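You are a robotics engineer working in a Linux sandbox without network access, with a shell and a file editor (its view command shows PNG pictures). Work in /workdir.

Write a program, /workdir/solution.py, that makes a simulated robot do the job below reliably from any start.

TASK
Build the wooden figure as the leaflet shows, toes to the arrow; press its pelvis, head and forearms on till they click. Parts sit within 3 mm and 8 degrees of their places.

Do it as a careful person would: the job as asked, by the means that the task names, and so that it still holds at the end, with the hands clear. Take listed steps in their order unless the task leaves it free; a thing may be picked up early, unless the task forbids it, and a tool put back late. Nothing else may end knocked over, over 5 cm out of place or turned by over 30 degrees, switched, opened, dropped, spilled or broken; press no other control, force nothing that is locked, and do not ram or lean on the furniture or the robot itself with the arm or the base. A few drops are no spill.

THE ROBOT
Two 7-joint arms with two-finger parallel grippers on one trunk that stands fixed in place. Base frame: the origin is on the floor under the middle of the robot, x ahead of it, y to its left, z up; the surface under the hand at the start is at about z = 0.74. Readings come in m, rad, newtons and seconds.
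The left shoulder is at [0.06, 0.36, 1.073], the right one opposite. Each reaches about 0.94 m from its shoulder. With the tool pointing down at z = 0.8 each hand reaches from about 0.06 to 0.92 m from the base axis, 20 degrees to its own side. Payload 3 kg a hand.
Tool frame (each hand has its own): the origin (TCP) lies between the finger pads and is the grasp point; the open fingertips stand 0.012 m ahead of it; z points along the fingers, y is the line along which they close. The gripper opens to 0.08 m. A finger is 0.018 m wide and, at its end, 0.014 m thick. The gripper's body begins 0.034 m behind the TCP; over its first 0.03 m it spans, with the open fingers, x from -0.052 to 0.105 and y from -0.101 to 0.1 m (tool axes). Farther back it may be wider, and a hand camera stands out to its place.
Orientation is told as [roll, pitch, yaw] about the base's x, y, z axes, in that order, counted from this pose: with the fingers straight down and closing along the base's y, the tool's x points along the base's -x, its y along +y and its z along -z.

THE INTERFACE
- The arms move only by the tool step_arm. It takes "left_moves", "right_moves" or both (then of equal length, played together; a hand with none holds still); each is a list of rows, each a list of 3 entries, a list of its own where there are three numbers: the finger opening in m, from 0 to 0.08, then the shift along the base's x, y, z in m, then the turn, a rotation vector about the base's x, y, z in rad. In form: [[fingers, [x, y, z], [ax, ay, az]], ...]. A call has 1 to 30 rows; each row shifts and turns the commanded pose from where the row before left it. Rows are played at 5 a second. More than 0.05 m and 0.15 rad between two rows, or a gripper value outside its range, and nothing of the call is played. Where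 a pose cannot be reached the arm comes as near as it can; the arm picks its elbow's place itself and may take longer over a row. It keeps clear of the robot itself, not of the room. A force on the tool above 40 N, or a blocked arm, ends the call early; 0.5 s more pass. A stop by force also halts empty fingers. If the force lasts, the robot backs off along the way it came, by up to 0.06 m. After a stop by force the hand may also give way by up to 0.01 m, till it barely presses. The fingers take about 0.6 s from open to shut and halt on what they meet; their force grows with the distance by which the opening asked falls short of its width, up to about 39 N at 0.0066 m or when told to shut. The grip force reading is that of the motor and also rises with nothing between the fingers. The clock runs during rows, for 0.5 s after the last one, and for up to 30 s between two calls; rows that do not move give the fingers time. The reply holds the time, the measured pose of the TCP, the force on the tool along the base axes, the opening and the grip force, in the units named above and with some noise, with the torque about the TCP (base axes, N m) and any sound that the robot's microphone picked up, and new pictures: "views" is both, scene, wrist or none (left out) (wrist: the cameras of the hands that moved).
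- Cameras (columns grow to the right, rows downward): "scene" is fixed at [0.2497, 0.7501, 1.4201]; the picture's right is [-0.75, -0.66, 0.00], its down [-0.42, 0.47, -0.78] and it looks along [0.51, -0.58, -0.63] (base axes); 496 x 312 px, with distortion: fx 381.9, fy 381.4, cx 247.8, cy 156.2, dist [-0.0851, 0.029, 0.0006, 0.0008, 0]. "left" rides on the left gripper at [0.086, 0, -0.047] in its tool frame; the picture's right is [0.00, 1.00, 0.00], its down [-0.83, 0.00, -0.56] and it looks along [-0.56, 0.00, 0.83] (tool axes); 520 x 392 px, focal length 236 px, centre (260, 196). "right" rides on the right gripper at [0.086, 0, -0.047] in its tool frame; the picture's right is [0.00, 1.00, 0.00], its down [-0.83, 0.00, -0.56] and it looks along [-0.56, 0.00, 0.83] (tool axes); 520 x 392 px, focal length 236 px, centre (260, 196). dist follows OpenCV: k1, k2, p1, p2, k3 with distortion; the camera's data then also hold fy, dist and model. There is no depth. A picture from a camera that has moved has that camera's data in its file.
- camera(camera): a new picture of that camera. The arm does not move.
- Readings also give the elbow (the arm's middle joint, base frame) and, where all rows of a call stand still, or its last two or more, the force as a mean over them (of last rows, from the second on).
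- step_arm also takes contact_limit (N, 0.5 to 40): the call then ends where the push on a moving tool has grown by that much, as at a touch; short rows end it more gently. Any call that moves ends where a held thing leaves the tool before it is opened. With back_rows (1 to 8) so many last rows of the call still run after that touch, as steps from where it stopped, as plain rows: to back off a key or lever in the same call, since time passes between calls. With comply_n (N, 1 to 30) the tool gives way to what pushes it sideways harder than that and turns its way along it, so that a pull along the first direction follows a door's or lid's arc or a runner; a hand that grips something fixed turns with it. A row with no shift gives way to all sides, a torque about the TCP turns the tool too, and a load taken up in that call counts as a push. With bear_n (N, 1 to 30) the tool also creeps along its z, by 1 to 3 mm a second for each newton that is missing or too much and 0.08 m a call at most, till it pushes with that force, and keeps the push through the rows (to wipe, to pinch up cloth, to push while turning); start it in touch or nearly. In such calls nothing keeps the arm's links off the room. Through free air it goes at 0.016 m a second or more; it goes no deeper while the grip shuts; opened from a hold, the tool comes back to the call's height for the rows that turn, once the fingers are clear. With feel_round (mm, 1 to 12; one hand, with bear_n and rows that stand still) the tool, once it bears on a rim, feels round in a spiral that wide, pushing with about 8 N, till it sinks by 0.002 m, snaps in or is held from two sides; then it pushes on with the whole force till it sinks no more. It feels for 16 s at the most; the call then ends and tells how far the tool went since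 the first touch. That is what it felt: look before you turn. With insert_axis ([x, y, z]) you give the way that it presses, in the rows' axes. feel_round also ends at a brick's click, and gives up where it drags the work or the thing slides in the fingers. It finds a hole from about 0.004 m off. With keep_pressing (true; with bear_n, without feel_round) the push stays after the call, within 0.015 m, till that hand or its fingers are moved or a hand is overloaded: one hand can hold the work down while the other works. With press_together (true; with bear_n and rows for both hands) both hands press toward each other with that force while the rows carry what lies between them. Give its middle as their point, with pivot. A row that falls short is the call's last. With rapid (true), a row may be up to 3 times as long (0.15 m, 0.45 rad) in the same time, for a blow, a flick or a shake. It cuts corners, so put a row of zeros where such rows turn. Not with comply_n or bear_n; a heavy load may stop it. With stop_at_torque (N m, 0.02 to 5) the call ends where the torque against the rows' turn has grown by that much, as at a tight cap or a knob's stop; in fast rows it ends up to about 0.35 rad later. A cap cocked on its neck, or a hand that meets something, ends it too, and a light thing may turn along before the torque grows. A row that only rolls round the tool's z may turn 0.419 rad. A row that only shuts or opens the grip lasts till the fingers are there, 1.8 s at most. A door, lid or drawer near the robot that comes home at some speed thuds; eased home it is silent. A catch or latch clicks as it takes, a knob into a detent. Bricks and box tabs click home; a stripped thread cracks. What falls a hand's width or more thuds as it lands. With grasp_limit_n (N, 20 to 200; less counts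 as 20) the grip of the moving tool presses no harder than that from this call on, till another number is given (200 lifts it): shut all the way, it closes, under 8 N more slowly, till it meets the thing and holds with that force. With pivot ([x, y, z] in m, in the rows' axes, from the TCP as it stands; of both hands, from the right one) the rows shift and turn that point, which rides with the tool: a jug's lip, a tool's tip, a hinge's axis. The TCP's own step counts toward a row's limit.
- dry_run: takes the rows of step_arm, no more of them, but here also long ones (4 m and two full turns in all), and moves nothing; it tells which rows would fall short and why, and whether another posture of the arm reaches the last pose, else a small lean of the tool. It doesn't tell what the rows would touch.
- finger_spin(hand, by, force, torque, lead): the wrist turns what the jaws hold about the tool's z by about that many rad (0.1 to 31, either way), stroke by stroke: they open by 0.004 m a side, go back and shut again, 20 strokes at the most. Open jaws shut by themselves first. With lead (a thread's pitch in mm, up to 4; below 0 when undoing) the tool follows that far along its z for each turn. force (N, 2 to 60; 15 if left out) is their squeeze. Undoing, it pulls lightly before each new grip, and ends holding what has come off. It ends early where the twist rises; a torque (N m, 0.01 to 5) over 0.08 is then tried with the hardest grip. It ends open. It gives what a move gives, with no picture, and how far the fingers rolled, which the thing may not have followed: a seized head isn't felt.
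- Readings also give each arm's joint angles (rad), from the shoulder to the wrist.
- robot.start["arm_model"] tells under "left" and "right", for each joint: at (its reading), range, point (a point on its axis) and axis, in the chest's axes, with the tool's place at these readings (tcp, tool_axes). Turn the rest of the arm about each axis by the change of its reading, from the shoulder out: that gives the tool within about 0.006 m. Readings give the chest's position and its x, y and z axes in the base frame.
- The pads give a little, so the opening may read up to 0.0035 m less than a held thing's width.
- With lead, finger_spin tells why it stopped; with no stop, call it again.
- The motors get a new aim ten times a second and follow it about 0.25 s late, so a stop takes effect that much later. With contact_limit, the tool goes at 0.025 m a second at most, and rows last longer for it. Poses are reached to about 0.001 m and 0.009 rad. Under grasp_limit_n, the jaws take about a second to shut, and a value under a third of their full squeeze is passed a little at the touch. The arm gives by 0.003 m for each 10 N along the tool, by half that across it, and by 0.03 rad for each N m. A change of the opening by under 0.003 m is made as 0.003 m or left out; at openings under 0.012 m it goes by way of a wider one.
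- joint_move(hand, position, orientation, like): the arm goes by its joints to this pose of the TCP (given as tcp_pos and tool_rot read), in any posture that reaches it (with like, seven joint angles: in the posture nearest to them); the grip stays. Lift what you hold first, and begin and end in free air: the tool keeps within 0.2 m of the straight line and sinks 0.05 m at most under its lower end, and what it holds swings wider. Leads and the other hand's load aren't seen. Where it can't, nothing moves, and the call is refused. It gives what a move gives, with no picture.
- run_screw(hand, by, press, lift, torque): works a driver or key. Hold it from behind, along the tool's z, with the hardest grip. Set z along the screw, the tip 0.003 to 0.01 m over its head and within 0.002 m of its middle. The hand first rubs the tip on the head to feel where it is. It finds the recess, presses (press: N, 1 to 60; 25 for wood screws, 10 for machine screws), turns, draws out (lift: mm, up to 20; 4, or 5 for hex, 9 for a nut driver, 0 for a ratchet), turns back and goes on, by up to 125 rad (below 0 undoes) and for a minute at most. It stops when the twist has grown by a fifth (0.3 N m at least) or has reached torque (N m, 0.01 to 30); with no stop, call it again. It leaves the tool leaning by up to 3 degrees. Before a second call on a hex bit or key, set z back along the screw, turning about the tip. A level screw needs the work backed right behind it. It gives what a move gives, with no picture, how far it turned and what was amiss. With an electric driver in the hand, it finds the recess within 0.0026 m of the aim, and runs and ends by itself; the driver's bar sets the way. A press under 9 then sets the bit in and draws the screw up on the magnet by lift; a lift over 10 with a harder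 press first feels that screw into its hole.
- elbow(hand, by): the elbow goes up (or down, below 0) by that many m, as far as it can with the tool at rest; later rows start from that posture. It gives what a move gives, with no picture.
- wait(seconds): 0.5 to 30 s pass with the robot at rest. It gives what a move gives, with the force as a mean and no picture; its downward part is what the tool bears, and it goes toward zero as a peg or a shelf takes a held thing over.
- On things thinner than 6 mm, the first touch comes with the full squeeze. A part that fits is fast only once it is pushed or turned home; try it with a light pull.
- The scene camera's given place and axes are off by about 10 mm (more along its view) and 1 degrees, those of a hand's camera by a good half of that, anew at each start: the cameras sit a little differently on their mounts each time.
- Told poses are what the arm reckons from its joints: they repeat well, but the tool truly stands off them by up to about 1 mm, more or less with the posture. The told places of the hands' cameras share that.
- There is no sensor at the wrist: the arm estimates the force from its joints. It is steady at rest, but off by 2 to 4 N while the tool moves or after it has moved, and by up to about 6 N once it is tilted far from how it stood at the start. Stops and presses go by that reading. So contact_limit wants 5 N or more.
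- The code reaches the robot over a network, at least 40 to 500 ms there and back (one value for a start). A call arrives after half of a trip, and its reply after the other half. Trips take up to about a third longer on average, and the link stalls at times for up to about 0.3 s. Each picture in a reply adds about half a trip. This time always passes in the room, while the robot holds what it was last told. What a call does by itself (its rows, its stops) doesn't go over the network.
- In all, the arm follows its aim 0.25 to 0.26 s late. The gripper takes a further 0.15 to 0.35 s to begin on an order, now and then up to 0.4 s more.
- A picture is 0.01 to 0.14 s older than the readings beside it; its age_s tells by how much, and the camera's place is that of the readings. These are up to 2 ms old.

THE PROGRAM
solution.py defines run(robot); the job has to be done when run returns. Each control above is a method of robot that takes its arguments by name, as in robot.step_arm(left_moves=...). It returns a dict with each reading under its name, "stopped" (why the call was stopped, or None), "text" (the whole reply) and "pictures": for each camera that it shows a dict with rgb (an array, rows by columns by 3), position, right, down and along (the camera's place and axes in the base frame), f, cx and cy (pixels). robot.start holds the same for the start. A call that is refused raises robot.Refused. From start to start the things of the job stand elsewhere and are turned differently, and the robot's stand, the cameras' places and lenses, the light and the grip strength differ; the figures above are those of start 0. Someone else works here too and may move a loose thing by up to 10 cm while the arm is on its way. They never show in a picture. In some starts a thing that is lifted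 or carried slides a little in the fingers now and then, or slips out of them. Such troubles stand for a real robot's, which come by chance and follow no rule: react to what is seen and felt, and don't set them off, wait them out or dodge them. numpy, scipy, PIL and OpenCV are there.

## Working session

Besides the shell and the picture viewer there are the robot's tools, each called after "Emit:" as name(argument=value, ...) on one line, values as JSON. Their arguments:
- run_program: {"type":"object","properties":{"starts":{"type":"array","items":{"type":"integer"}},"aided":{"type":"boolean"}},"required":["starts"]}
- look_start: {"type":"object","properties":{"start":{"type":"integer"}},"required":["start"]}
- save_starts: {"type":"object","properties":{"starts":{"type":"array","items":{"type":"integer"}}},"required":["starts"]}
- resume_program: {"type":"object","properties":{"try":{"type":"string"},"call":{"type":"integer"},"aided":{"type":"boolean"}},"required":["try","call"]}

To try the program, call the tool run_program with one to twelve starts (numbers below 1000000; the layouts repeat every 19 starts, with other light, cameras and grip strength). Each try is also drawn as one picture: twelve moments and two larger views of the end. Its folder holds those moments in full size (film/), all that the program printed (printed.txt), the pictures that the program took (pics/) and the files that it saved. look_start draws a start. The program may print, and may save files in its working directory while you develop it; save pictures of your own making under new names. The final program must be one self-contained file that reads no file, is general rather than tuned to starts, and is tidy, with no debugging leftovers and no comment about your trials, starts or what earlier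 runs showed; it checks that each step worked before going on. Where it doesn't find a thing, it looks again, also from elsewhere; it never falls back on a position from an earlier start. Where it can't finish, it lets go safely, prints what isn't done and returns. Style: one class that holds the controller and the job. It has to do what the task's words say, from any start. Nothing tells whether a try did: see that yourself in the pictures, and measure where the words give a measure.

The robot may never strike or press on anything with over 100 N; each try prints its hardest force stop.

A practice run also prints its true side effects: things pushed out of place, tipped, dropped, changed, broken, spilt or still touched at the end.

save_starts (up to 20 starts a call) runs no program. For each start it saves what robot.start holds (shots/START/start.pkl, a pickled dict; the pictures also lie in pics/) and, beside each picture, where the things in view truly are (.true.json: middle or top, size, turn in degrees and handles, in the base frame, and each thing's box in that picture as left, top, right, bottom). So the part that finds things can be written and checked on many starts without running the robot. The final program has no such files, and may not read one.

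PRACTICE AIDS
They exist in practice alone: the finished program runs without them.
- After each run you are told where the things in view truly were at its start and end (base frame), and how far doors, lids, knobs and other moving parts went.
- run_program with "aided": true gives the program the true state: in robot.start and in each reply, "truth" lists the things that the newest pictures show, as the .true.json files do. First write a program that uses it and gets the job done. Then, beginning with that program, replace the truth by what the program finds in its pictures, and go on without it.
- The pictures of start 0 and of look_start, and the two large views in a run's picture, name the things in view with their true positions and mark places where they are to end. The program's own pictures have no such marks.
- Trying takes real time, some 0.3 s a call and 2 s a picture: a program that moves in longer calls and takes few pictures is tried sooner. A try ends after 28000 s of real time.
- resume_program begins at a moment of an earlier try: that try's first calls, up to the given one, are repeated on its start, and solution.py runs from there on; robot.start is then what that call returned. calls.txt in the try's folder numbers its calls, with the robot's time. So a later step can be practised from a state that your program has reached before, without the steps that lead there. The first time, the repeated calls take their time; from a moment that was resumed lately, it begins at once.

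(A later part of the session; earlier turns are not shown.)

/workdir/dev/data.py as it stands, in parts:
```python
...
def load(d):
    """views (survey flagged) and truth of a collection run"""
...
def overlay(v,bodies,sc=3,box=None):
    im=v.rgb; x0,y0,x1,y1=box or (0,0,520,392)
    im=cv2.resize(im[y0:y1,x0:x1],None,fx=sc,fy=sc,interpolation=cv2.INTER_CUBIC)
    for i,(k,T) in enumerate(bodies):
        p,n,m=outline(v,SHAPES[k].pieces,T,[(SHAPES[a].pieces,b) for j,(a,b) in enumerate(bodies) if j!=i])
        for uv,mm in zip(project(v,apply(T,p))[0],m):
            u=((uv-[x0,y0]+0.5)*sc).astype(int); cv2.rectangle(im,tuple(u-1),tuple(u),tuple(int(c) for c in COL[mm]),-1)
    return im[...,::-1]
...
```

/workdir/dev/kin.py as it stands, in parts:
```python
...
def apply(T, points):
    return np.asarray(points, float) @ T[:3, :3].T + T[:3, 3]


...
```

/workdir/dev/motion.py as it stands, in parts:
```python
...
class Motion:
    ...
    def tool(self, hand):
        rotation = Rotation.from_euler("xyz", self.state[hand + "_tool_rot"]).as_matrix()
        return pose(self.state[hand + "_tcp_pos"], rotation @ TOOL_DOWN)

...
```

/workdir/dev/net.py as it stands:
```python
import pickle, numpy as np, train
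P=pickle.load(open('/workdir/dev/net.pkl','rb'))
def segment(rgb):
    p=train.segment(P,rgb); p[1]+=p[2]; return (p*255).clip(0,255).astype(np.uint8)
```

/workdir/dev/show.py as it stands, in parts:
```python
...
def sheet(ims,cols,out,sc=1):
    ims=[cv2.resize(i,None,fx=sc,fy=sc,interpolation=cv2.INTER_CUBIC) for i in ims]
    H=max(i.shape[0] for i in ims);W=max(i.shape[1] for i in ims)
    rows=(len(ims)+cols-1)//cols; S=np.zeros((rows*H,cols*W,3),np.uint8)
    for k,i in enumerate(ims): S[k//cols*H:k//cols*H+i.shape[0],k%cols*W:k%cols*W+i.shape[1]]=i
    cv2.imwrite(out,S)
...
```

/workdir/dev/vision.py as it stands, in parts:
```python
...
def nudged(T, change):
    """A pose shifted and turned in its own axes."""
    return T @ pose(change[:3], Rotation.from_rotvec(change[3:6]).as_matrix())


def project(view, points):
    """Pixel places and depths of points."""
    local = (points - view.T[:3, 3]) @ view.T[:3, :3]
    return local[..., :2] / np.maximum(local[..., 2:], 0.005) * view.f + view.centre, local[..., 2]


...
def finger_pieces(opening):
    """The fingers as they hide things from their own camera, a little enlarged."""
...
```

```bash
cd /workdir; cat dev/job.py
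```

```text
from sight import *

HOVER = 0.025
SIDE_STEPS = ([0, 0.04, -0.06], [0, -0.04, -0.06])
CLICKING = ("pelvis", "head", "forearm")
# Where each part is gripped: the point and the width in mm, the line of closing (None: any across the part), a cost.
GRIPS = {
    "base": [((0, 0, 166), 32, X, 0)],
    "foot": [((0, 0, 8), 18, X, 0), ((0, -12.5, 5), 45, Y, 2)],
    "shin": [((0, 0, 42), 20, None, 0), ((0, 0, 30), 19, None, 1)],
    "knee": [((0, 0, 7), 18, None, 0)],
    "thigh": [((0, 0, 44), 24, None, 0), ((0, 0, 32), 23, None, 1)],
    "pelvis": [((0, 0, 13), 52, X, 0), ((0, 0, 13), 29, Y, 1)],
    "waist": [((0, 0, 8.5), 26, None, 0)],
    "chest": [((0, 0, 41), 32, Y, 0), ((0, 0, 30), 32, Y, 1), ((0, 0, 16), 49, X, 1)],
    "neck": [((0, 0, 6), 17, None, 0)],
    "head": [((0, 0, 22), 29, None, 0)],
    "upper arm": [((0, 0, 31), 17, None, 0), ((0, 0, 20), 18, None, 0.2)],
    "forearm": [((0, 0, 54), 9, Y, 0), ((0, 0, 28), 14, None, 1.5)],
}
ROUND = ("shin", "knee", "thigh", "waist", "neck", "head", "upper arm")


def viewpoints(T):
    return [T @ pose(step) for step in SIDE_STEPS]


def new_seat(kind, carrier, at, pin, spins=None):
    """A place on a pin of the carrier: its pose there (mm), the pin's length above it, and the ways round that fit."""
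    if spins is None:
        spins = np.arange(12) * np.pi / 6 if kind in ROUND else (0, np.pi)
    return SimpleNamespace(kind=kind, carrier=carrier, at=pose(at[:3, 3] / 1000, at[:3, :3]), pin=pin / 1000, spins=spins)


def goals_of(seat):
    """The poses in which a part may end on a seat, each with the heights over it at which it may be let go."""
    depths = [seat.pin] if seat.kind in CLICKING else [seat.pin - 0.001, seat.pin - 0.004, 0.07, 0.055, 0.04, 0.03, 0.02]
    heights = [seat.pin - depth for depth in depths if depth <= min(seat.pin, 0.08)]
    return [SimpleNamespace(T=seat.carrier.T @ seat.at @ turn(Z, spin), axis=(seat.carrier.T @ seat.at)[:3, 2], spin=spin,
                            hover=seat.pin + HOVER, heights=heights, cost=0.0) for spin in seat.spins]


def table_goal(T, cost):
    return SimpleNamespace(T=T, axis=Z, hover=0.035, heights=[0.0], cost=cost)


class Job(Sight):
    figure_in_doubt = False
    site = None

    # ---- planning ----

    def grasps(self, part, points):
        """The ways in which the gripper fits round a part where it stands."""
        points, grasps = np.vstack([points, apply(part.T, SHAPES[part.kind].skin)]), []
        for point, width, line, cost in GRIPS[part.kind]:
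            point, width = apply(part.T, np.array(point) / 1000), width / 1000
            if line is not None:
                lines = [part.T[:3, :3] @ line * side for side in (1, -1)]
            elif abs(part.T[2, 2]) > 0.95:
                lines = [unit(np.cross(part.T[:3, 2], turn(Z, k * np.pi / 6)[:3, 0])) for k in range(12)]
            else:
                lines = [unit(np.cross(part.T[:3, 2], Z)) * side for side in (1, -1)]
            for line, tilt in itertools.product(lines, np.radians([0, 18, -18, 35, -35, 50, -50])):
                if abs(line[2]) > 0.45:
                    continue
                T = frame(point, line[2] * line - Z, np.cross(Z, line)) @ turn(Y, tilt)
                for spare in (0.016, 0.008):
                    tips = apply(T, np.vstack([block(*box.T) for box in gripper_boxes(width + spare)[:4]]))
                    sunk = (np.where(board_distance(self.boards, tips) < 0.002, BOARD, TABLE) + 0.0015 - tips[:, 2]).max()
                    back = max(sunk, 0) / -T[2, 2]
                    tool = backed(T, back)
                    room = -1 if back > 0.0098 else self.gripper_room([backed(tool, by) for by in (0, 0.02, 0.045)], width + spare, points).min()
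                    if room > 0.0022:
                        grasps.append(SimpleNamespace(tool=tool, grip=inv(tool) @ part.T, width=width, opening=width + spare,
                                                      cost=cost + abs(tilt) + 30 * back + 60 * (0.016 - spare) + 100 * max(0.006 - room, 0)))
                        break
        return grasps

    def placing(self, hand, kind, grip, width, goals, points, tree):
        """The best way for a hand with this grip on a part to bring it to one of the goals, or None."""
        ways, chains, skin = [], [], apply(grip, SHAPES[kind].skin[::5])
        for goal in goals:
            final = goal.T @ inv(grip)
            hover = shifted(final, goal.hover * goal.axis)
            if final[2, 2] > 0.45 or self.gripper_room([hover, *viewpoints(hover)], width + 0.008, points).min() < 0.006:
                continue
            if min(tree.query(apply(T, skin), distance_upper_bound=0.02)[0].min() for T in viewpoints(hover)) < 0.008:
                continue
            for height in goal.heights:
                end = shifted(final, height * goal.axis)
                room = self.gripper_room([end, shifted(end, 0.012 * goal.axis), backed(end, 0.03)], width + 0.008, points).min()
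                if room > 0.002:
                    ways.append(SimpleNamespace(goal=goal, height=height, hover=hover,
                                                cost=goal.cost + 5 * (height - goal.heights[0]) + 100 * max(0.007 - room, 0)))
                    chains.append(viewpoints(hover) + [hover, end, backed(end, 0.06)])
                    break
        if ways:
            for way, posture, cost in zip(ways, *self.reach(hand, chains, tree)):
                way.posture, way.cost = posture, way.cost + cost
        return min((way for way in ways if np.isfinite(way.cost)), key=lambda way: way.cost, default=None)

    def plan(self, part, goals, hands=HANDS, ignored=()):
        """The best hand and grasp to bring a part to one of the goals, or None."""
        points = self.obstacles(part, *ignored)
        tree, best = cKDTree(points), None
        grasps = [grasp for grasp in self.grasps(part, points) if self.gripper_room(
            viewpoints(grasp.tool) + [shifted(grasp.tool, 0.045 * Z)], grasp.opening, points).min() > 0.004]
        for hand in hands:
            if self.held[hand] or not grasps:
                continue
            chains = [viewpoints(grasp.tool) + [grasp.tool, shifted(grasp.tool, 0.045 * Z)] for grasp in grasps]
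            starts, costs = self.reach(hand, chains, tree)
            costs, ways = costs + [grasp.cost for grasp in grasps] - HANDS[hand] * part.T[1, 3], {}
            for k in np.argsort(costs):
                if costs[k] + 0.2 >= (best.cost if best else np.inf):
                    break
                grasp = grasps[k]
                key = tuple(np.round(grasp.grip[:3, 2 * (part.kind in ROUND):] * 300).ravel())
                if key not in ways:
                    ways[key] = self.placing(hand, part.kind, grasp.grip, grasp.width, goals, points, tree)
                if ways[key] and costs[k] + ways[key].cost < (best.cost if best else np.inf):
                    best = SimpleNamespace(part=part, hand=hand, grasp=grasp, posture=starts[k], cost=costs[k] + ways[key].cost)
        return best

    def free_spots(self, part):
        """Goals for putting a part down, upright or lying, where the table is clear and both hands can reach."""
        places = block(np.arange(max(self.front + 0.05, 0.4), 0.8, 0.02), np.arange(-0.4, 0.4, 0.02), [TABLE])
        room = np.minimum(cKDTree(self.obstacles(part)[:, :2]).query(places[:, :2])[0], board_distance(self.boards, places) + 0.02)
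        cost = abs(places[:, 1]) + 0.7 * abs(places[:, 0] - 0.55) + 6 * np.maximum(0.085 - room, 0)
        cost[(room < 0.045) | (np.linalg.norm(places - self.site, axis=1) < 0.14)] = np.inf
        rests = {"pelvis": [(Y, 0)], "foot": [(Z, 0), (X, 2), (-X, 2)]}.get(part.kind, [(Z, 0), (Y, 2)])
        goals = []
        for _ in range(3):
            place, price = places[cost.argmin()], cost.min()
            if np.isfinite(price):
                goals += [table_goal(resting(part.kind, upward, k * np.pi / 4, place), 5 * price + extra)
                          for upward, extra in rests for k in range(8)]
            cost[np.linalg.norm(places - place, axis=1) < 0.09] = np.inf
        return goals

    # ---- handling ----

    def views_round(self, hand, T, posture):
        """Two pictures of what lies before a tool pose, from either side of it."""
        first, second = viewpoints(T)
        self.travel(hand, first, posture)
        return [self.look(hand), self.look(hand, second)]

    def views_of(self, point, count, elevation=0.7):
        """Pictures of a point on the figure from so many sides."""
        points, views = self.obstacles(), []
        tree, options = cKDTree(points), []
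        for azimuth, rise in itertools.product(np.radians(np.arange(90, 271, 22.5)), (elevation, elevation + 0.3)):
            toward = np.array([np.cos(azimuth) * np.cos(rise), np.sin(azimuth) * np.cos(rise), np.sin(rise)])
            for sense in (1, -1):
                T = aimed(point + 0.19 * toward, point, sense * toward * [1, 1, 0])
                if self.gripper_room([T], OPEN, points)[0] > 0.012:
                    options.append((toward, T, abs(azimuth - np.pi) + rise))
        choices = [[cost + extra + 0.5 * (abs(self.joints(hand) - self.parking[hand]).max() < 0.1), hand, toward, T, posture]
                   for hand in HANDS if options and not self.held[hand]
                   for (toward, T, extra), posture, cost in zip(options, *self.reach(hand, [[o[1]] for o in options], tree))]
        while len(views) < count:
            cost, hand, toward, T, posture = min(choices, key=lambda choice: choice[0], default=[np.inf] * 5)
            if not np.isfinite(cost):
                raise Stuck("there is no place to look from")
            self.travel(hand, T, posture)
            views.append(self.look(hand))
            choices = [choice for choice in choices if choice[1] == hand and choice[2] @ toward < 0.88]
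        return views

    def pick(self, plan):
        """Look at the part closely, grip it as planned and lift it."""
        hand, part, grasp = plan.hand, plan.part, plan.grasp
        self.opening[hand] = OPEN
        views = self.views_round(hand, grasp.tool, plan.posture)
        if part.kind == "base":
            self.measure_mounted(part, views)
        else:
            self.recognise(part, views)
        near = [g for g in self.grasps(part, self.obstacles(part)) if g.width == grasp.width
                and np.linalg.norm(gap(g.tool, grasp.tool)[1]) < 0.25 and np.linalg.norm(gap(g.tool, grasp.tool)[0]) < 0.025]
        if not near:
            raise Stuck(f"the {part.kind} lies otherwise than it seemed")
        grasp = min(near, key=lambda g: np.linalg.norm(g.grip[:3, 3] - grasp.grip[:3, 3]))
        self.opening[hand] = grasp.opening
        self.slide(hand, backed(grasp.tool, 0.045))
        if self.slide(hand, grasp.tool, step=0.005, contact_limit=7)["stopped"]:
            raise Stuck(f"the fingers met something on their way to the {part.kind}")
        self.fingers(hand, 0.0, 1)
        if not -0.005 < self.width(hand) - grasp.width < 0.003:
            self.fingers(hand, grasp.opening)
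            raise Stuck(f"the fingers didn't close on the {part.kind}")
        part.grip, part.width, self.held[hand] = inv(self.tool(hand)) @ part.T, grasp.width, part
        self.look(hand, shifted(grasp.tool, 0.045 * Z))

    def way_to(self, hand, goals):
        part, points = self.held[hand], self.obstacles()
        way = self.placing(hand, part.kind, part.grip, part.width, goals, points, cKDTree(points))
        if way is None:
            raise Stuck(f"the {part.kind} can't be brought to its place in this grip")
        return way

    def let_go(self, hand):
        part = self.held[hand]
        self.fingers(hand, part.width + 0.008, 4)
        part.T, self.held[hand] = self.tool(hand) @ part.grip, None
        self.slide(hand, backed(self.tool(hand), 0.06), step=0.01)

    def put_down(self, hand, goals):
        part, way = self.held[hand], self.way_to(hand, goals)
        self.travel(hand, viewpoints(way.hover)[0], way.posture)
        self.look(hand, way.hover)
        self.slide(hand, shifted(way.goal.T, 0.006 * Z) @ inv(part.grip))
        self.slide(hand, shifted(way.goal.T, -0.0005 * Z) @ inv(part.grip), step=0.0015, contact_limit=6)
        self.let_go(hand)
        part.T = shifted(part.T, (way.goal.T[2, 3] - part.T[2, 3]) * Z)

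    def set_aside(self, part):
        """Move a part to a free spot, if a hand can."""
        plan = self.plan(part, self.free_spots(part))
        if plan:
            self.pick(plan)
            self.put_down(plan.hand, self.free_spots(part))
        return plan is not None

    def clear_round(self, part, goals):
        """Move away a loose part that keeps the gripper from this one."""
        loose = [p for p in self.standing(part) if not p.mounted]
        near = sorted(loose, key=lambda p: np.linalg.norm(p.T[:2, 3] - part.T[:2, 3]))[:4]
        return any(self.plan(part, goals, HANDS, blockers) and any(self.set_aside(blocker) for blocker in blockers)
                   for blockers in [[p] for p in near] + [near])

    def fetch(self, seat, hands=HANDS):
        """Take a part into a hand in such a way that it can go on the seat; gives the hand."""
        for _ in range(4):
            parts = [part for part in self.standing() if part.kind == seat.kind and not part.mounted]
            plans = [plan for plan in (self.plan(part, goals_of(seat), hands) for part in parts) if plan]
            if plans:
                plan = min(plans, key=lambda plan: plan.cost)
                self.pick(plan)
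                return plan.hand
            if not any(self.set_aside(part) or self.clear_round(part, self.free_spots(part)) for part in parts):
                break
        raise Stuck(f"no {seat.kind} can be taken")

    def recover(self):
        """After a step has gone wrong: draw back, empty the hands, and find what has gone astray."""
        for hand, part in self.held.items():
            if part and self.fingers(hand, 0.0, 1) and self.width(hand) < 0.003:
                self.held[hand] = None
                if part.mounted:
                    self.figure_in_doubt = True
                else:
                    part.T = None
            if self.room(hand, self.joints(hand)[None], self.obstacles(), cKDTree(self.obstacles()))[0] < 0.01:
                self.slide(hand, backed(self.tool(hand), 0.05), step=0.01)
            if self.held[hand] and not part.mounted:
                self.put_down(hand, self.free_spots(part))
        if self.figure_in_doubt or any(part.T is None for part in self.parts):
            self.search()
            self.figure_in_doubt = False

    def persist(self, step, *arguments, tries=6):
        """Do a step, with a new try after each mishap."""
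        for attempt in range(tries):
            try:
                if attempt:
                    self.recover()
                return step(*arguments)
            except Stuck:
                if attempt == tries - 1:
                    raise

    # ---- the figure ----

    def blockers(self, site):
        """The loose parts that would be under the base at a site, or too near the figure to be gripped."""
        return [part for part in self.standing() if not part.mounted and np.linalg.norm(apply(part.T, SHAPES[part.kind].middle)[:2] - site[:2])
                < (0.095 if part.kind in ROUND and abs(part.T[2, 2]) > 0.95 else 0.135)]

    def set_base(self):
        """Stand the base where both hands can work on it, with its arrow toward the robot."""
        base = self.parts[0]
        if base.T is None:
            raise Stuck("the base can't be found")
        places = block(np.arange(self.front + 0.08, 0.76, 0.01), np.arange(-0.15, 0.15, 0.01), [TABLE])
        places = places[board_distance(self.boards, places) > 0.073]
        self.site = min(places, key=lambda p: 2 * abs(p[0] - 0.6) + 3 * abs(p[1]) + 0.06 * len(self.blockers(p)), default=base.T[:3, 3])
        for part in self.blockers(self.site):
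            if not (self.set_aside(part) or self.clear_round(part, self.free_spots(part)) and self.set_aside(part)):
                raise Stuck(f"the {part.kind} can't be moved out of the way")
        goals = [table_goal(pose(self.site) @ turn(Z, -np.pi / 2), 0.0)]
        if base not in self.held.values():
            plan = self.plan(base, goals) or self.clear_round(base, goals) and self.plan(base, goals)
            if not plan:
                raise Stuck("the base can't be moved")
            self.pick(plan)
        self.put_down(next(hand for hand in HANDS if self.held[hand] is base), goals)

    def line_up(self, hand, seat):
        """Measure the pin and the held part, and bring the part before the pin's tip; gives the way that it is to go."""
        way = self.way_to(hand, goals_of(seat))
        views = self.views_round(hand, way.hover, way.posture)
        self.measure_mounted(seat.carrier, views)
        views.append(self.look(hand, self.tool_over(hand, seat, way, way.goal.hover)))
        self.measure_mounted(seat.carrier, views)
        return way

    def tool_over(self, hand, seat, way, height, aside=(0, 0)):
        """The tool pose that holds its part so high over the seat."""
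        return seat.carrier.T @ seat.at @ pose([*aside, height]) @ turn(Z, way.goal.spin) @ inv(self.held[hand].grip)

    def over_seat(self, hand, seat):
        """Where the held part's hole is, seen from its seat."""
        return (inv(seat.carrier.T @ seat.at) @ self.tool(hand) @ self.held[hand].grip)[:3, 3]

    def thread(self, hand, seat):
        """Slip the held part over the tip of its pin and on as far as the hand may go, feeling for the hole if need be."""
        way = self.line_up(hand, seat)
        deepest = max(way.height, seat.pin - 0.006) if seat.kind in CLICKING else way.height
        for aside in 0.0014 * np.array([(0, 0), (1, 0), (-1, 0), (0, 1), (0, -1), (1.2, 1.2), (-1.2, -1.2), (1.2, -1.2), (-1.2, 1.2)]):
            self.slide(hand, self.tool_over(hand, seat, way, seat.pin + 0.004, aside), step=0.008)
            stopped = self.slide(hand, self.tool_over(hand, seat, way, seat.pin - 0.006, aside), step=0.0015, contact_limit=6)["stopped"]
            if not stopped and deepest < seat.pin - 0.007:
                self.slide(hand, self.tool_over(hand, seat, way, deepest), step=0.005, contact_limit=9)
            self.look(hand)
            *off, height = self.over_seat(hand, seat)
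            if np.hypot(*off) < 0.003 and height < min(max(deepest + 0.002, seat.pin - 0.015), seat.pin - 0.004):
                return way
            self.look(hand, self.tool_over(hand, seat, way, way.goal.hover))
        raise Stuck(f"the {seat.kind} doesn't go on its pin")

    def press(self, seats, ways):
        """Press the held parts home, all at once; tells how many clicks were heard."""
        moves = {}
        for hand, seat in seats.items():
            shift = gap(self.tool(hand), self.tool_over(hand, seat, ways[hand], -0.007))[0]
            moves[hand + "_moves"] = [[0.0, list(shift / 18), [0, 0, 0]]] * 18
        reply = self.call("step_arm", **moves, contact_limit=30)
        return reply["text"].count("click")

    def leave(self, hand, seat, way):
        part = self.held[hand]
        self.let_go(hand)
        part.T, part.mounted = seat.carrier.T @ seat.at @ turn(Z, way.goal.spin * (seat.kind == "foot")), True
        return part

    def mount(self, seat):
        """Put a part on its seat; gives the part."""
        hand = self.fetch(seat)
        way = self.thread(hand, seat)
        if seat.kind in CLICKING:
            self.press({hand: seat}, {hand: way})
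            self.slide(hand, self.tool_over(hand, seat, way, 0.0), step=0.002)
        return self.leave(hand, seat, way)

    def mount_forearms(self, seats):
        ways = {}
        for hand, seat in seats.items():
            self.fetch(seat, [hand])
            self.park(hand)
        for hand, seat in seats.items():
            ways[hand] = self.thread(hand, seat)
        self.press(seats, ways)
        for hand, seat in seats.items():
            self.leave(hand, seat, ways[hand])

    def foot_angle(self, foot, seat):
        """Look at a foot on its rod and tell by how much it is turned from the arrow's way."""
        middle = apply(seat.carrier.T @ seat.at, [0, -0.01, 0.008])
        views = self.views_of(middle, 2, 0.9)
        self.measure_mounted(seat.carrier, views)
        home, others = seat.carrier.T @ seat.at, self.bodies(foot)
        gain = judge(views, middle, 0.055, 0.0015, others)
        T = max((home @ turn(Z, angle) for angle in np.arange(0, 2 * np.pi, 0.12)), key=lambda T: gain("foot", T))
        foot.T, share, _ = fit("foot", T, views, others, 0.0007, [0.003, 0.003, 0.1], search=0.003)
        return gap(home, foot.T)[1][2]

    def square(self, foot, seat):
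        """Turn a foot on its rod, with a fingertip on its instep, till the toes point the arrow's way."""
        for _ in range(6):
            angle = self.foot_angle(foot, seat)
            if abs(angle) < 0.045:
                return
            home, points, chains = seat.carrier.T @ seat.at, self.obstacles(foot), []
            tree, opening = cKDTree(points), 0.06
            for side, flip in itertools.product((1, -1), repeat=2):
                touch = frame([side * (opening / 2 + 0.007), -0.022, 0.0101], [0, 0.31, -0.95], flip * Y) @ pose([0, 0, -0.012])
                arc = [home @ turn(Z, a) @ touch for a in np.linspace(angle, 0, 5)]
                chain = [backed(arc[0], 0.04), *arc, backed(arc[-1], 0.04)]
                if self.gripper_room(chain, opening, points).min() > 0.002:
                    chains.append(chain)
            choices = [(cost, hand, posture, chain) for hand in HANDS if chains
                       for posture, cost, chain in zip(*self.reach(hand, chains, tree), chains) if np.isfinite(cost)]
            if not choices:
                raise Stuck("a foot can't be reached")
            _, hand, posture, chain = min(choices, key=lambda choice: choice[0])
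            self.travel(hand, chain[0], posture)
            self.opening[hand] = opening
            self.slide(hand, backed(chain[1], 0.004))
            self.slide(hand, backed(chain[1], -0.004), step=0.0008, contact_limit=5)
            pressed = inv(chain[1]) @ self.tool(hand)
            self.slide(hand, *[T @ pressed for T in chain[2:-1]], step=0.004)
            self.slide(hand, chain[-1], step=0.008)
        raise Stuck("a foot doesn't turn to the arrow")

    def build(self):
        self.explore()
        self.persist(self.set_base)
        base, feet = self.parts[0], []
        for kind, z in (("foot", 22), ("shin", 37), ("knee", 95), ("thigh", 109)):
            for side in (1, -1):
                seat = new_seat(kind, base, pose([14 * side, 0, z]), 184 - z, side * np.radians([45, 60]) if kind == "foot" else None)
                part = self.persist(self.mount, seat)
                if kind == "foot":
                    feet.append((part, seat))
                    self.persist(self.square, part, seat)
        pelvis = self.persist(self.mount, new_seat("pelvis", base, pose([0, 0, 167]), 17))
        trunk = {kind: self.persist(self.mount, new_seat(kind, pelvis, pose([0, 0, z]), 127 - z))
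                 for kind, z in (("waist", 32), ("chest", 49), ("neck", 99), ("head", 111))}
        seats = {}
        for hand, side in HANDS.items():
            socket = shoulder(side * np.sign(trunk["chest"].T[1, 0])) @ pose([0, 0, 9])
            upper = self.persist(self.mount, new_seat("upper arm", trunk["chest"], socket, 18.5))
            seats[hand] = new_seat("forearm", upper, pose([0, 0, 50.8]), 10.2)
        self.persist(self.mount_forearms, seats)
        for foot, seat in feet:
            self.persist(self.square, foot, seat)
        for hand in HANDS:
            self.park(hand)
```

```bash
cd /workdir; cat dev/train.py dev/label.py dev/label2.py dev/t10.py dev/show.py; ls runs; ls runs/011_start38; ls lab | wc -l; du -sh lab; cat runs/011_start38/out.txt | grep -v "joints allow" | cut -c1-200 | head -50
```

```text
import numpy as np, cv2, glob, pickle, sys, time, os
cv2.setNumThreads(1)
LAYERS=[('-',3,10),('-',10,10),('v',10,14),('-',14,14),('v',14,20),('v',20,20),('v',20,20),('^',20,20),('^',20,14),('^',14,10),('^',10,10),('-',10,6)]
F=np.float32
def features(rgb):
    L=np.log(rgb.astype(F)+8); return np.stack([1.5*(L[...,1]-4.4),5*(L[...,0]-L[...,1])-1,3*(L[...,1]-L[...,2])-1])
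def cols(x):
    C,B,H,W=x.shape; p=np.zeros((C,B,H+2,W+2),F); p[:,:,1:-1,1:-1]=x; c=np.empty((9,C,B,H,W),F)
    for k in range(9): c[k]=p[:,:,k//3:k//3+H,k%3:k%3+W]
    return c.reshape(9*C,-1)
def pool(x): x=x[:,:,::2]+x[:,:,1::2]; return (x[...,::2]+x[...,1::2])
def up(x): return x.repeat(2,3).repeat(2,2)
def forward(P,x,keep=None):
    skips=[]
    for i,((op,ci,co),(W,b)) in enumerate(zip(LAYERS,P)):
        if op=='v': skips.append(x); x=pool(x)*F(0.25)
        if op=='^': x=up(x)+skips.pop()
        c=cols(x); y=W@c; y+=b[:,None]; x=y.reshape(co,*x.shape[1:])
        if i<len(P)-1: x=np.maximum(x,F(0.1)*x)
        if keep is not None: keep.append((c,x))
    return x
def backward(P,keep,g):
    G=[None]*len(P); skips=[]
    for i in range(len(P)-1,-1,-1):
        op,ci,co=LAYERS[i]; c,y=keep[i]; W=P[i][0]
        if i<len(P)-1: g=g*((y>0)*F(0.9)+F(0.1))
        gf=g.reshape(co,-1); G[i]=((c@gf.T).T,gf.sum(1))
        if i==0: break
        g=(W.reshape(co,9,ci)[:,::-1].transpose(2,1,0).reshape(ci,9*co)@cols(g)).reshape(ci,*g.shape[1:])
        if op=='^': skips.append(g); g=pool(g)
        if op=='v': g=up(g*F(0.25))+skips.pop()
    return G
def softmax(z): e=np.exp(z-z.max(0)); return e/e.sum(0)
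def segment(P,rgb):
    x=features(cv2.copyMakeBorder(rgb,0,8,0,8,cv2.BORDER_REFLECT))[:,None]
    return softmax(forward(P,x))[:,0,:392,:520]
S=96
class Data:
    def __init__(s,names,seed):
        s.rng=np.random.default_rng(seed); s.items=[]
        for n in names:
            R=np.load(n+'_rgb.npy',mmap_mode='r'); L=np.load(n+'_lab.npy',mmap_mode='r'); sp=pickle.load(open(n+'_spots.pkl','rb'))
            s.items+=[(np.asarray(R[i]),np.asarray(L[i]),sp[i]) for i in range(len(R))]
        s.spots=np.array([[i,*p] for i,it in enumerate(s.items) for p in it[2]])
        w=1/np.maximum(s.spots[:,4],0.1)**2; s.cum=np.cumsum(w/w.sum()); s.hard=[]
    def crop(s):
        r=s.rng; u=r.random()
        if u<0.68: i,x,y,rad,d=s.spots[min(np.searchsorted(s.cum,r.random()),len(s.cum)-1)]; c=np.array([x,y])+r.normal(0,10+0.45*rad,2)
        elif u<0.82 and s.hard: i,*c=s.hard[r.integers(len(s.hard))]; c=np.array(c)+r.normal(0,12,2)
        else: i=r.integers(len(s.items)); c=r.uniform([30,30],[490,362])
        rgb,lab,_=s.items[int(i)]; c=np.clip(c,20,[500,372])
        if r.random()<0.5: k=1; a=r.integers(4)*np.pi/2; c=np.floor(c)+0.5
        else: k=np.exp(r.uniform(-0.4,0.2)); a=r.uniform(0,6.283)
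        A=k*np.array([[np.cos(a),-np.sin(a)],[np.sin(a),np.cos(a)]])*[r.choice([-1,1]),1]
        im=cv2.warpAffine(rgb,np.column_stack([A,c-A@np.full(2,(S-1)/2)]),(S,S),flags=cv2.INTER_CUBIC|cv2.WARP_INVERSE_MAP,borderMode=cv2.BORDER_REFLECT).astype(F)
        lb=cv2.warpAffine(lab,np.column_stack([A,2*c+0.5-A@np.full(2,(2*S-1)/2)]),(2*S,2*S),flags=cv2.INTER_NEAREST|cv2.WARP_INVERSE_MAP,borderValue=255)
        if r.random()<0.3: im=cv2.GaussianBlur(im,(0,0),r.uniform(0.3,0.9))
        elif r.random()<0.15: im=im+r.uniform(0,0.7)*(im-cv2.GaussianBlur(im,(0,0),1))
        im=np.maximum(im,0)/F(128); im=im**F(np.exp(r.normal(0,0.08)))*(128*np.exp(r.normal(0,0.2)+r.normal(0,0.035,3))).astype(F)
        g=im.mean(2,keepdims=True); im=g+(im-g)*F(np.exp(r.normal(0,0.06)))
        if r.random()<0.5: im+=r.standard_normal((S,S,1),F)*F(r.uniform(0,3))+r.standard_normal((S,S,3),F)*F(r.uniform(0,2))
        t=np.stack([cv2.resize((lb==m).astype(F),(S,S),interpolation=cv2.INTER_AREA) for m in range(6)])
        ok=t.sum(0)>0.99; top=t.argmax(0).astype(np.uint8); K=np.ones((5,5),np.uint8)
        edge=cv2.dilate(top,K)!=cv2.erode(top,K)
        w=ok*(0.6+1.5*edge+2*cv2.dilate((t[2]+t[3]>0.2).astype(np.uint8),K))
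        return features(np.clip(im,0,255)),t,w.astype(F),(i,A,c)
def quant(P):
    out=[]
    for W,b in P:
        s=np.maximum(abs(W).max(1,keepdims=True),1e-4)/31; s=s.astype(np.float16).astype(F); out.append(((np.round(W/s)*s).astype(F),b))
    return out
if __name__=='__main__':
    out,steps,lr0,init=sys.argv[1],int(sys.argv[2]),float(sys.argv[3]),sys.argv[4]
    names=[n[:-8] for n in sorted(glob.glob('/workdir/lab/*_rgb.npy')) if 'start44' not in n and 'start27' not in n]
    D=Data(names,int(time.time())); print(len(D.items),len(D.spots),flush=True); rng=np.random.default_rng(0)
    P=pickle.load(open(init,'rb')) if init!='-' else [((rng.standard_normal((co,9*ci))*np.sqrt((1.0 if op=='^' or co==6 else 2)/(9*ci))).astype(F),np.zeros(co,F)) for op,ci,co in LAYERS]
    P=[[W.copy(),b.copy()] for W,b in P]; M=[[0*a for a in p] for p in P]; Q=[[0*a for a in p] for p in P]; run=0; t0=time.time(); B=6; norm=None
    for step in range(1,steps+1):
        G=[[0*a for a in p] for p in P]; Pq=quant(P) if step>0.8*steps else P
        for _ in range(B):
            x,t,w,(i,A,c)=D.crop(); keep=[]; p=softmax(forward(Pq,x[:,None],keep))[:,0]
            l=w*(t*np.log((t+1e-6)/(p+1e-6))).sum(0); run+=l.mean()/B
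            bad=cv2.blur(l,(7,7))
            if bad.max()>1.2 and step>500:
                yy,xx=np.unravel_index(bad.argmax(),bad.shape); D.hard.append((i,*(c+A@(np.array([xx,yy])-(S-1)/2)))); D.hard=D.hard[-3000:]
            for a,g in zip(G,backward(Pq,keep,((p-t)*w/F(S*S*B))[:,None])): a[0]+=g[0]; a[1]+=g[1]
        n=np.sqrt(sum((a**2).sum() for g in G for a in g)); norm=n if norm is None else 0.98*norm+0.02*min(n,3*norm); k=F(min(1,2*norm/n))
        lr=lr0*min(step/200,1)*(0.01+0.99*min(1,(1-step/steps)/0.7))
        for p,g,m,q in zip(P,G,M,Q):
            for j in range(2):
                m[j]=0.9*m[j]+F(0.1)*k*g[j]; q[j]=0.99*q[j]+F(0.01)*(k*g[j])**2
                p[j]-=(F(lr)*(m[j]/F(1-0.9**step)/(np.sqrt(q[j]/F(1-0.99**step))+F(1e-8))+(F(0.03)*p[j] if j==0 else 0))).astype(F)
        if step%500==0: print(step,round(run/500,4),int(time.time()-t0),flush=True); run=0; pickle.dump(P,open(out,'wb'))
    pickle.dump(quant(P),open(out,'wb'))
from data import *
IGN=255
def hull_mask(v,pts,m,grow=0):
    px,d=project(v,pts)
    if d.min()<0.006:
        if d.max()<0.006: return
        px=px[d>=0.006]
    h=cv2.convexHull(np.clip((px+0.5)*2-0.5,-4000,4000).astype(np.float32))
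    h=np.round(h*8).astype(np.int32); cv2.fillConvexPoly(m,h,1,shift=3); cv2.polylines(m,[h],True,1,2+2*grow,shift=3)
def render(v,bodies,ignore=(),boards=()):
    """2x label map; ignore = point sets whose hulls are don't-care"""
    m=np.zeros((784,1040),np.uint8); lab=m.copy()
    for k,T in bodies:
        for p in SHAPES[k].pieces: hull_mask(v,apply(T,p.corners),m)
    B=[(SHAPES[k].pieces,T) for k,T in bodies]+[(v.fingers,v.tool)]
    for y0 in range(0,784,196):
      for x0 in range(0,1040,260):
        r,c=np.nonzero(m[y0:y0+196,x0:x0+260]); r+=y0; c+=x0
        if len(r):
            mat,_,_=cast(v,(np.column_stack([c,r])+0.5)/2-0.5,B); lab[r,c]=np.where(mat==FINGER,IGN,mat)
    f=np.zeros_like(m)
    for p in v.fingers: hull_mask(v,apply(v.tool,p.corners),f)
    g=np.zeros_like(m)
    for pts in ignore: hull_mask(v,pts,g)
    lab[(g>0)&(lab==0)]=IGN; lab[(g>0)&(lab>=DISC)]=IGN
    g[:]=0
    for pts in boards: hull_mask(v,pts,g)
    if g.any():
        L=np.log(cv2.GaussianBlur(v.rgb.astype(np.float32),(0,0),0.7)[...,0]+12); med=cv2.medianBlur(np.clip(L*45,0,255).astype(np.uint8),21)/45
        odd=cv2.dilate((abs(L-med)>0.2).astype(np.uint8),np.ones((3,3)))
        near=cv2.dilate(((lab>0)&(lab<IGN)).astype(np.uint8),np.ones((13,13)))
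        lab[(g>0)&(lab==0)&(near==0)&(cv2.resize(odd,None,fx=2,fy=2,interpolation=0)>0)]=IGN
    return lab
def board_box(t,inset=0.008):
    s=np.array(t['size'])/2-inset
    return apply(pose([*t['centre'][:2],0])@turn(Z,np.radians(t['yaw'])),block([-s[0],s[0]],[-s[1],s[1]],[0.748,0.757]))
def spots(v,bodies):
    out=[]
    for k,T in bodies:
        P=SHAPES[k].pieces
        for p in ([P[0],P[1],P[4],P[5]] if k=='base' else [P[0]]+[p for p in P if p.material==STEEL]):
            px,d=project(v,apply(T,p.centre))
            if d>0.03 and in_picture(v,px): out.append([*px,p.radius*v.f/d,d])
    return np.array(out).reshape(-1,4)
def save(name,items):
    os.makedirs('/workdir/lab',exist_ok=True)
    np.save(f'/workdir/lab/{name}_rgb.npy',np.array([i[0] for i in items])); np.save(f'/workdir/lab/{name}_lab.npy',np.array([i[1] for i in items]))
    pickle.dump([i[2] for i in items],open(f'/workdir/lab/{name}_spots.pkl','wb'))
def find_boards(V):
    xs,ys=np.arange(0.25,1.1,0.002),np.arange(-0.7,0.7,0.002); G=block(xs,ys,[0.748]).reshape(len(xs),-1,3); n=np.zeros(G.shape[:2]); k=n.copy()
    for v in V:
        px,d=project(v,G); t,b,_=colours(v.rgb); ok=(d>0)&(np.linalg.norm(G-v.T[:3,3],axis=2)<0.55)
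        n+=ok*sample((t|b).astype(np.uint8),px); k+=ok*sample(b.astype(np.uint8),px)
    m=cv2.morphologyEx(((k>0.5*n)&(k>1)).astype(np.uint8),cv2.MORPH_OPEN,np.ones((5,5))); out=[]
    for c in cv2.findContours(m,cv2.RETR_EXTERNAL,1)[0]:
        if cv2.contourArea(c)*4>12000:
            p=cv2.boxPoints(cv2.minAreaRect(c)); out.append(np.column_stack([0.25+0.002*p[:,1],-0.7+0.002*p[:,0]]))
    return out
def prism(p,z0,z1,inset=0.0):
    p=p-unit(p-p.mean(0))*inset
    return np.vstack([np.column_stack([p,np.full(4,z)]) for z in (z0,z1)])
if __name__=='__main__':
    for d in RUNS[int(sys.argv[1])::2]:
        t0=time.time(); V,tr=load(d); known=[t for t in tr if t['name'] in NAMES]
        B=[truth_pose(t) for t in known if t['tilt']<5]
        ign=[ball(np.array(t['centre'])*1000,max(t['size'])*500+4)/1000 for t in known if t['tilt']>=5]
        ign=[np.column_stack([p[:,:2],np.clip(p[:,2],0.74,0.782)]) for p in ign]
        bs=find_boards([v for v in V if v.survey]); boards=[prism(p,0.748,0.757,0.012) for p in bs]
        nf=sum(k=='forearm' for k,_ in B); print(d,nf,[(p.mean(0).round(3).tolist(),(1000*np.linalg.norm(np.diff(p[:3],axis=0),axis=1)).round().tolist()) for p in bs],[t['centre'][:2] for t in known if 'forearm' in t['name']])
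        items=[]
        for v in V:
            lab=render(v,B,ign,boards)
            if nf<2:
                p=min(bs,key=lambda p:p[:,1].mean()); g=np.zeros_like(lab); hull_mask(v,prism(p,0.748,0.822,0.02),g)
                lab[(g>0)&(lab==0)&(cv2.resize(cv2.erode(colours(v.rgb)[1].astype(np.uint8),np.ones((3,3))),None,fx=2,fy=2,interpolation=0)==0)]=IGN
            items.append((v.rgb,lab,spots(v,B)))
        save(os.path.basename(d),items)
from label import *
BAD=[]
def relabel(v,B,boards,pegs,held=None):
    """per-view refined labels; badly fitting bodies become don't-care"""
    keep=[];ign=[]
    for i,(k,T) in enumerate(B):
        px,dp=project(v,apply(T,SHAPES[k].skin[::5]))
        if not (in_picture(v,px,-5)&(dp>0)).any(): continue
        O=[(SHAPES[a].pieces,b) for j,(a,b) in enumerate(B) if j!=i]
        Tv,sh,n=fit(k,T,[v],O,[0.0005,0.0005,0.0001],[0.001,0.001,0.002],axes=v.T[:3,:3],search=0.002)
        if k in('base','pelvis','chest','upper arm') and n>12:
            p,nn,m=outline(v,SHAPES[k].pieces,Tv,O); ok=(m==WOOD)|(m==DISC)|(m==PRINT); n=ok.sum()
            if n>12:
                px,dp=project(v,apply(Tv,p[ok])); off,cl=find_edges(v,px,nn[ok],m[ok],3.0); sh=((cl>0)&(abs(off)<1.2+0.0007*v.f/dp)).mean()
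        if n>12 and sh<0.6: ign.append((k,T)); BAD.append((k,round(np.linalg.norm(v.T[:3,3]-T[:3,3]),1)))
        keep.append((k,Tv))
    lab=render(v,keep,[],boards); g=np.zeros_like(lab)
    for k,T in ign:
        for p in SHAPES[k].pieces:
            if k!='base' or p.material==STEEL: hull_mask(v,apply(T,p.centre+(p.corners-p.centre)+0.002*unit(p.corners-p.centre)),g,3)
    lab[g>0]=IGN
    return lab,len(ign),len(keep)
if __name__=='__main__':
    for d in RUNS[int(sys.argv[2])::2]:
        V,tr=load(d); seg(V,sys.argv[1]); B=pickle.load(open(d+'/bodies.pkl','rb'))
        boards=[apply(T,block([0.008-h[0],h[0]-0.008],[0.008-h[1],h[1]-0.008],[0,0.009])) for T,h in find_scenery([v for v in V if v.survey])[1]]
        R=[relabel(v,B,boards,[]) for v in V]; print(d[-2:],len(B),sum(r[1] for r in R),sum(r[2] for r in R),flush=True)
        save(os.path.basename(d),[(v.rgb,r[0],spots(v,B)) for v,r in zip(V,R)])
    import collections; print(collections.Counter(BAD).most_common(25))
from data import *
from show import sheet
import train
P=pickle.load(open(sys.argv[1],'rb')); want=eval(sys.argv[2]); C={k:[] for k in want}
for d in RUNS[10:]:
    V,tr=load(d); B=pickle.load(open(d+'/bodies.pkl','rb'))
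    for v in V: v.clear=clear_mask(v)
    for i,(k,T) in enumerate(B):
        if k in want:
            c=apply(T,SHAPES[k].middle)
            for v in nearest_views(V,c,2): C[k].append((np.linalg.norm(v.T[:3,3]-c),v,T,[b for j,b in enumerate(B) if j!=i]))
ims=[]
for k,n in want.items():
    for dist,v,T,O in sorted(C[k],key=lambda c:c[0])[:n]:
        seg([v],sys.argv[1]); T=fit(k,T,[v],[(SHAPES[a].pieces,b) for a,b in O],0.001,0.001 if abs(T[2,2])>0.99 else 0.02,search=0.002)[0]
        px=project(v,apply(T,np.vstack([p.corners for p in SHAPES[k].pieces if p.material==WOOD])))[0]; c=(px.min(0)+px.max(0))/2; r=int(np.ptp(px,axis=0).max()/2+8)
        x0,y0=np.clip(c-r,0,[520-2*r,392-2*r]).astype(int); ims.append(cv2.resize(overlay(v,[(k,T)],300/(2*r),(x0,y0,x0+2*r,y0+2*r)),(300,300)))
sheet(ims,6,'v/a.png')
import sys,pickle,cv2,numpy as np
def sheet(ims,cols,out,sc=1):
    ims=[cv2.resize(i,None,fx=sc,fy=sc,interpolation=cv2.INTER_CUBIC) for i in ims]
    H=max(i.shape[0] for i in ims);W=max(i.shape[1] for i in ims)
    rows=(len(ims)+cols-1)//cols; S=np.zeros((rows*H,cols*W,3),np.uint8)
    for k,i in enumerate(ims): S[k//cols*H:k//cols*H+i.shape[0],k%cols*W:k%cols*W+i.shape[1]]=i
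    cv2.imwrite(out,S)
if __name__=='__main__':
    L=pickle.load(open(sys.argv[1]+'/log.pkl','rb')); ims=[]
    for a in sys.argv[4:]:
        for c,p in L[int(a)]['pictures'].items():
            im=p['rgb'][:,:,::-1].copy(); cv2.putText(im,a,(3,15),0,0.5,(0,0,255),1); ims.append(im)
    sheet(ims,int(sys.argv[2]),'/workdir/v/a.png',float(sys.argv[3]))
002_start0
003_start0
004_start5
005_start5
006_start19
006_start20
006_start21
006_start23
006_start24
006_start27
006_start29
006_start32
006_start34
006_start35
007_start7
008_start7
009_start38
010_start39
010_start40
010_start41
010_start42
010_start43
010_start44
010_start45
010_start46
010_start47
010_start48
011_start38
calls.txt
film
film.png
out.txt
pics
printed.txt
scene.pkl
solution.py
views.pkl
63
890M	lab
v16 stock missing [] lying ['pelvis', 'head']
scene [0.49, 1.22, -0.52] 2 [ 3.1  2.1 -6.4 -6.3  4.2 -3.5] [-4.6  0.6  7.4  0.7  8.9  6.6]
c34 t60/43 pick foot left at[623.4  84.8 740.8] tilt18 open16 cost2.1
   v17 see foot d[ 0.1 -0.3 -0.1] sh0.99/171 err[ 0.7 -0.4  1.2] tilt0/0 yaw-108/-109
   v18 grip foot d[-1.6 -0.2  3.9] a[-0.3  5.7 -0.9] sh0.67/63 err[ 3.3 -0.5 -2.1] tilt6/0 yaw-107/-108
   v19 grip foot d[-4.4 -0.3  2. ] a[-15.  -10.9   2.9] sh0.64/69 err[-8.2  0.4 -3. ] tilt18/6 yaw95/89
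   put foot at[535.9 141.4 740. ] z1.00
c48 t106/63 pick pelvis right at[511.5  -0.6 759.1] tilt2 open16 cost1.5
   v21 see pelvis d[-1.3  0.9  0.7] sh0.88/369 err[-0.9  1.1  2.3] tilt97/96 yaw46/45
   v22 grip pelvis d[ 1.6 -0.9  0.7] a[-0.   0.  -0.1] sh0.89/178 err[-3.   2.1  2.6] tilt97/96 yaw46/45
   v23 grip pelvis d[-2.8 -0.3  3.4] a[1.6 5.5 1. ] sh0.92/174 err[ 1.1 -1.1 -5.6] tilt96/89 yaw134/135
   put pelvis at[733.6 -30.8 754.5] z0.00
c62 t138/76 pick base left at[879.9  34.2 741.3] tilt35 open16 cost0.9
   v25 carrier base d[ 1.9 -1.1 -1.5] a[ 0.  -0.1  0.2] sh0.96/768 err[ 0.5 -0.9 -0.2] tilt0/0 yaw-132/-132
   v26 grip base d[0.8 0.1 0. ] a[ 0.1 -0.7 -0.2] sh0.90/371 err[-0.2  0.4 -0.7] tilt1/0 yaw-132/-132
   v27 grip base d[-0.6 -0.   0.1] a[-0.3  0.3  0.2] sh0.94/366 err[-0.  -0.3  0.1] tilt0/1 yaw-90/-90
   put base at[604.2  -0.4 740. ] z1.00
c76 t171/89 pick foot left at[535.9 141.4 740. ] tilt0 open16 cost0.6
   v29 see foot d[ 8.1 -2.   2.1] sh0.80/162 err[0.5 0.4 0.6] tilt180/0 yaw-92/87
   v30 grip foot d[-0.2  0.6 -0.3] a[-0.1 -0.2  0.1] sh0.77/52 err[1.4 0.5 0.1] tilt179/1 yaw-92/88
!! STUCK the foot can't be brought to its place in this grip @ way_to
!! STUCK the foot can't be brought to its place in this grip @ way_to
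!! STUCK the foot can't be brought to its place in this grip @ way_to
!! STUCK the foot can't be brought to its place in this grip @ way_to
!! STUCK the foot can't be brought to its place in this grip @ way_to
!! STUCK the foot can't be brought to its place in this grip @ way_to
  File "/workdir/dev/job.py", line 415, in build
    part = self.persist(self.mount, seat)
  File "/workdir/dev/job.py", line 269, in persist
    self.recover()
    ~~~~~~~~~~~~^^
  File "/workdir/dev/job.py", line 259, in recover
    self.put_down(hand, self.free_spots(part))
    ~~~~~~~~~~~~~^^^^^^^^^^^^^^^^^^^^^^^^^^^^^
  File "/workdir/dev/harness.py", line 56, in put_down
    p=s.held[hand]; super().put_down(hand,goals); log(f'   put {p.kind} at{mm(p.T[:3,3])} z{p.T[2,2]:.2f}')
                    ~~~~~~~~~~~~~~~~^^^^^^^^^^^^
  File "/workdir/dev/job.py", line 211, in put_down
    part, way = self.held[hand], self.way_to(hand, goals)
                                 ~~~~~~~~~~~^^^^^^^^^^^^^
  File "/workdir/dev/job.py", line 201, in way_to
    raise Stuck(f"the {part.kind} can't be brought to its place in this grip")
motion.Stuck: the foot can't be brought to its place in this grip
```

View /workdir/start0/pics/000_scene.png

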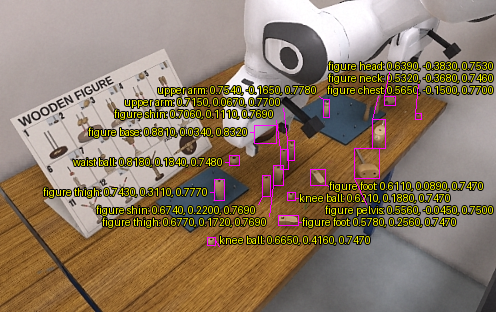

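```bash
cd /workdir; export OPENBLAS_NUM_THREADS=1; cat > dev/vw.py <<'E'
"""usage: vw.py RUN 'indices' [size] : crops of logged views with overlays and net maps"""
from data import *
from show import sheet
from net import segment
def views(d):
    d=d if os.path.isdir(d) else sorted(glob.glob(f'/workdir/runs/{d}*'))[0]
    f=open(d+'/views.pkl','rb'); V=[]
    while True:
        try: r=pickle.load(f)
        except EOFError: return V
        v=SimpleNamespace(**r); v.rgb=cv2.imdecode(v.png,1); v.T=nudged(v.told,v.err); v.fingers=finger_pieces(v.width); v.hand=[(v.fingers,v.tool)]; V.append(v)
def allbodies(v): return v.bodies+([(v.held[0],v.tool@v.held[1])] if v.held else [])
def mapimg(m): return np.dstack([m[STEEL]//2+m[DISC]//2,m[WOOD]-np.minimum(m[WOOD],m[HOLE])//1+0*m[0],np.maximum(m[HOLE],m[STEEL])])
if __name__=='__main__':
    V=views(sys.argv[1]); ims=[]; r=int(sys.argv[3]) if len(sys.argv)>3 else 80; maps=len(sys.argv)>4
    for i in eval(sys.argv[2]):
        v=V[i]; c=project(v,apply(v.tool,[0,0,0.012]))[0] if r<196 else np.array([260,196])
        x0,y0=np.clip(c-r,0,np.maximum([520-2*r,392-2*r],0)).astype(int); box=(x0,y0,x0+2*r,y0+2*r); sc=400/(2*r)
        im=np.ascontiguousarray(overlay(v,allbodies(v),sc,box)); cv2.putText(im,str(i),(3,15),0,0.5,(0,0,255),1); ims.append(im)
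        if maps: ims.append(cv2.resize(mapimg(segment(v.rgb))[y0:y0+2*r,x0:x0+2*r],None,fx=sc,fy=sc))
    sheet(ims,4,'/workdir/v/a.png')
E
python3 dev/vw.py 011 '[18,19,22,23,29,30]' 90 m
```

```text
(no output)
```

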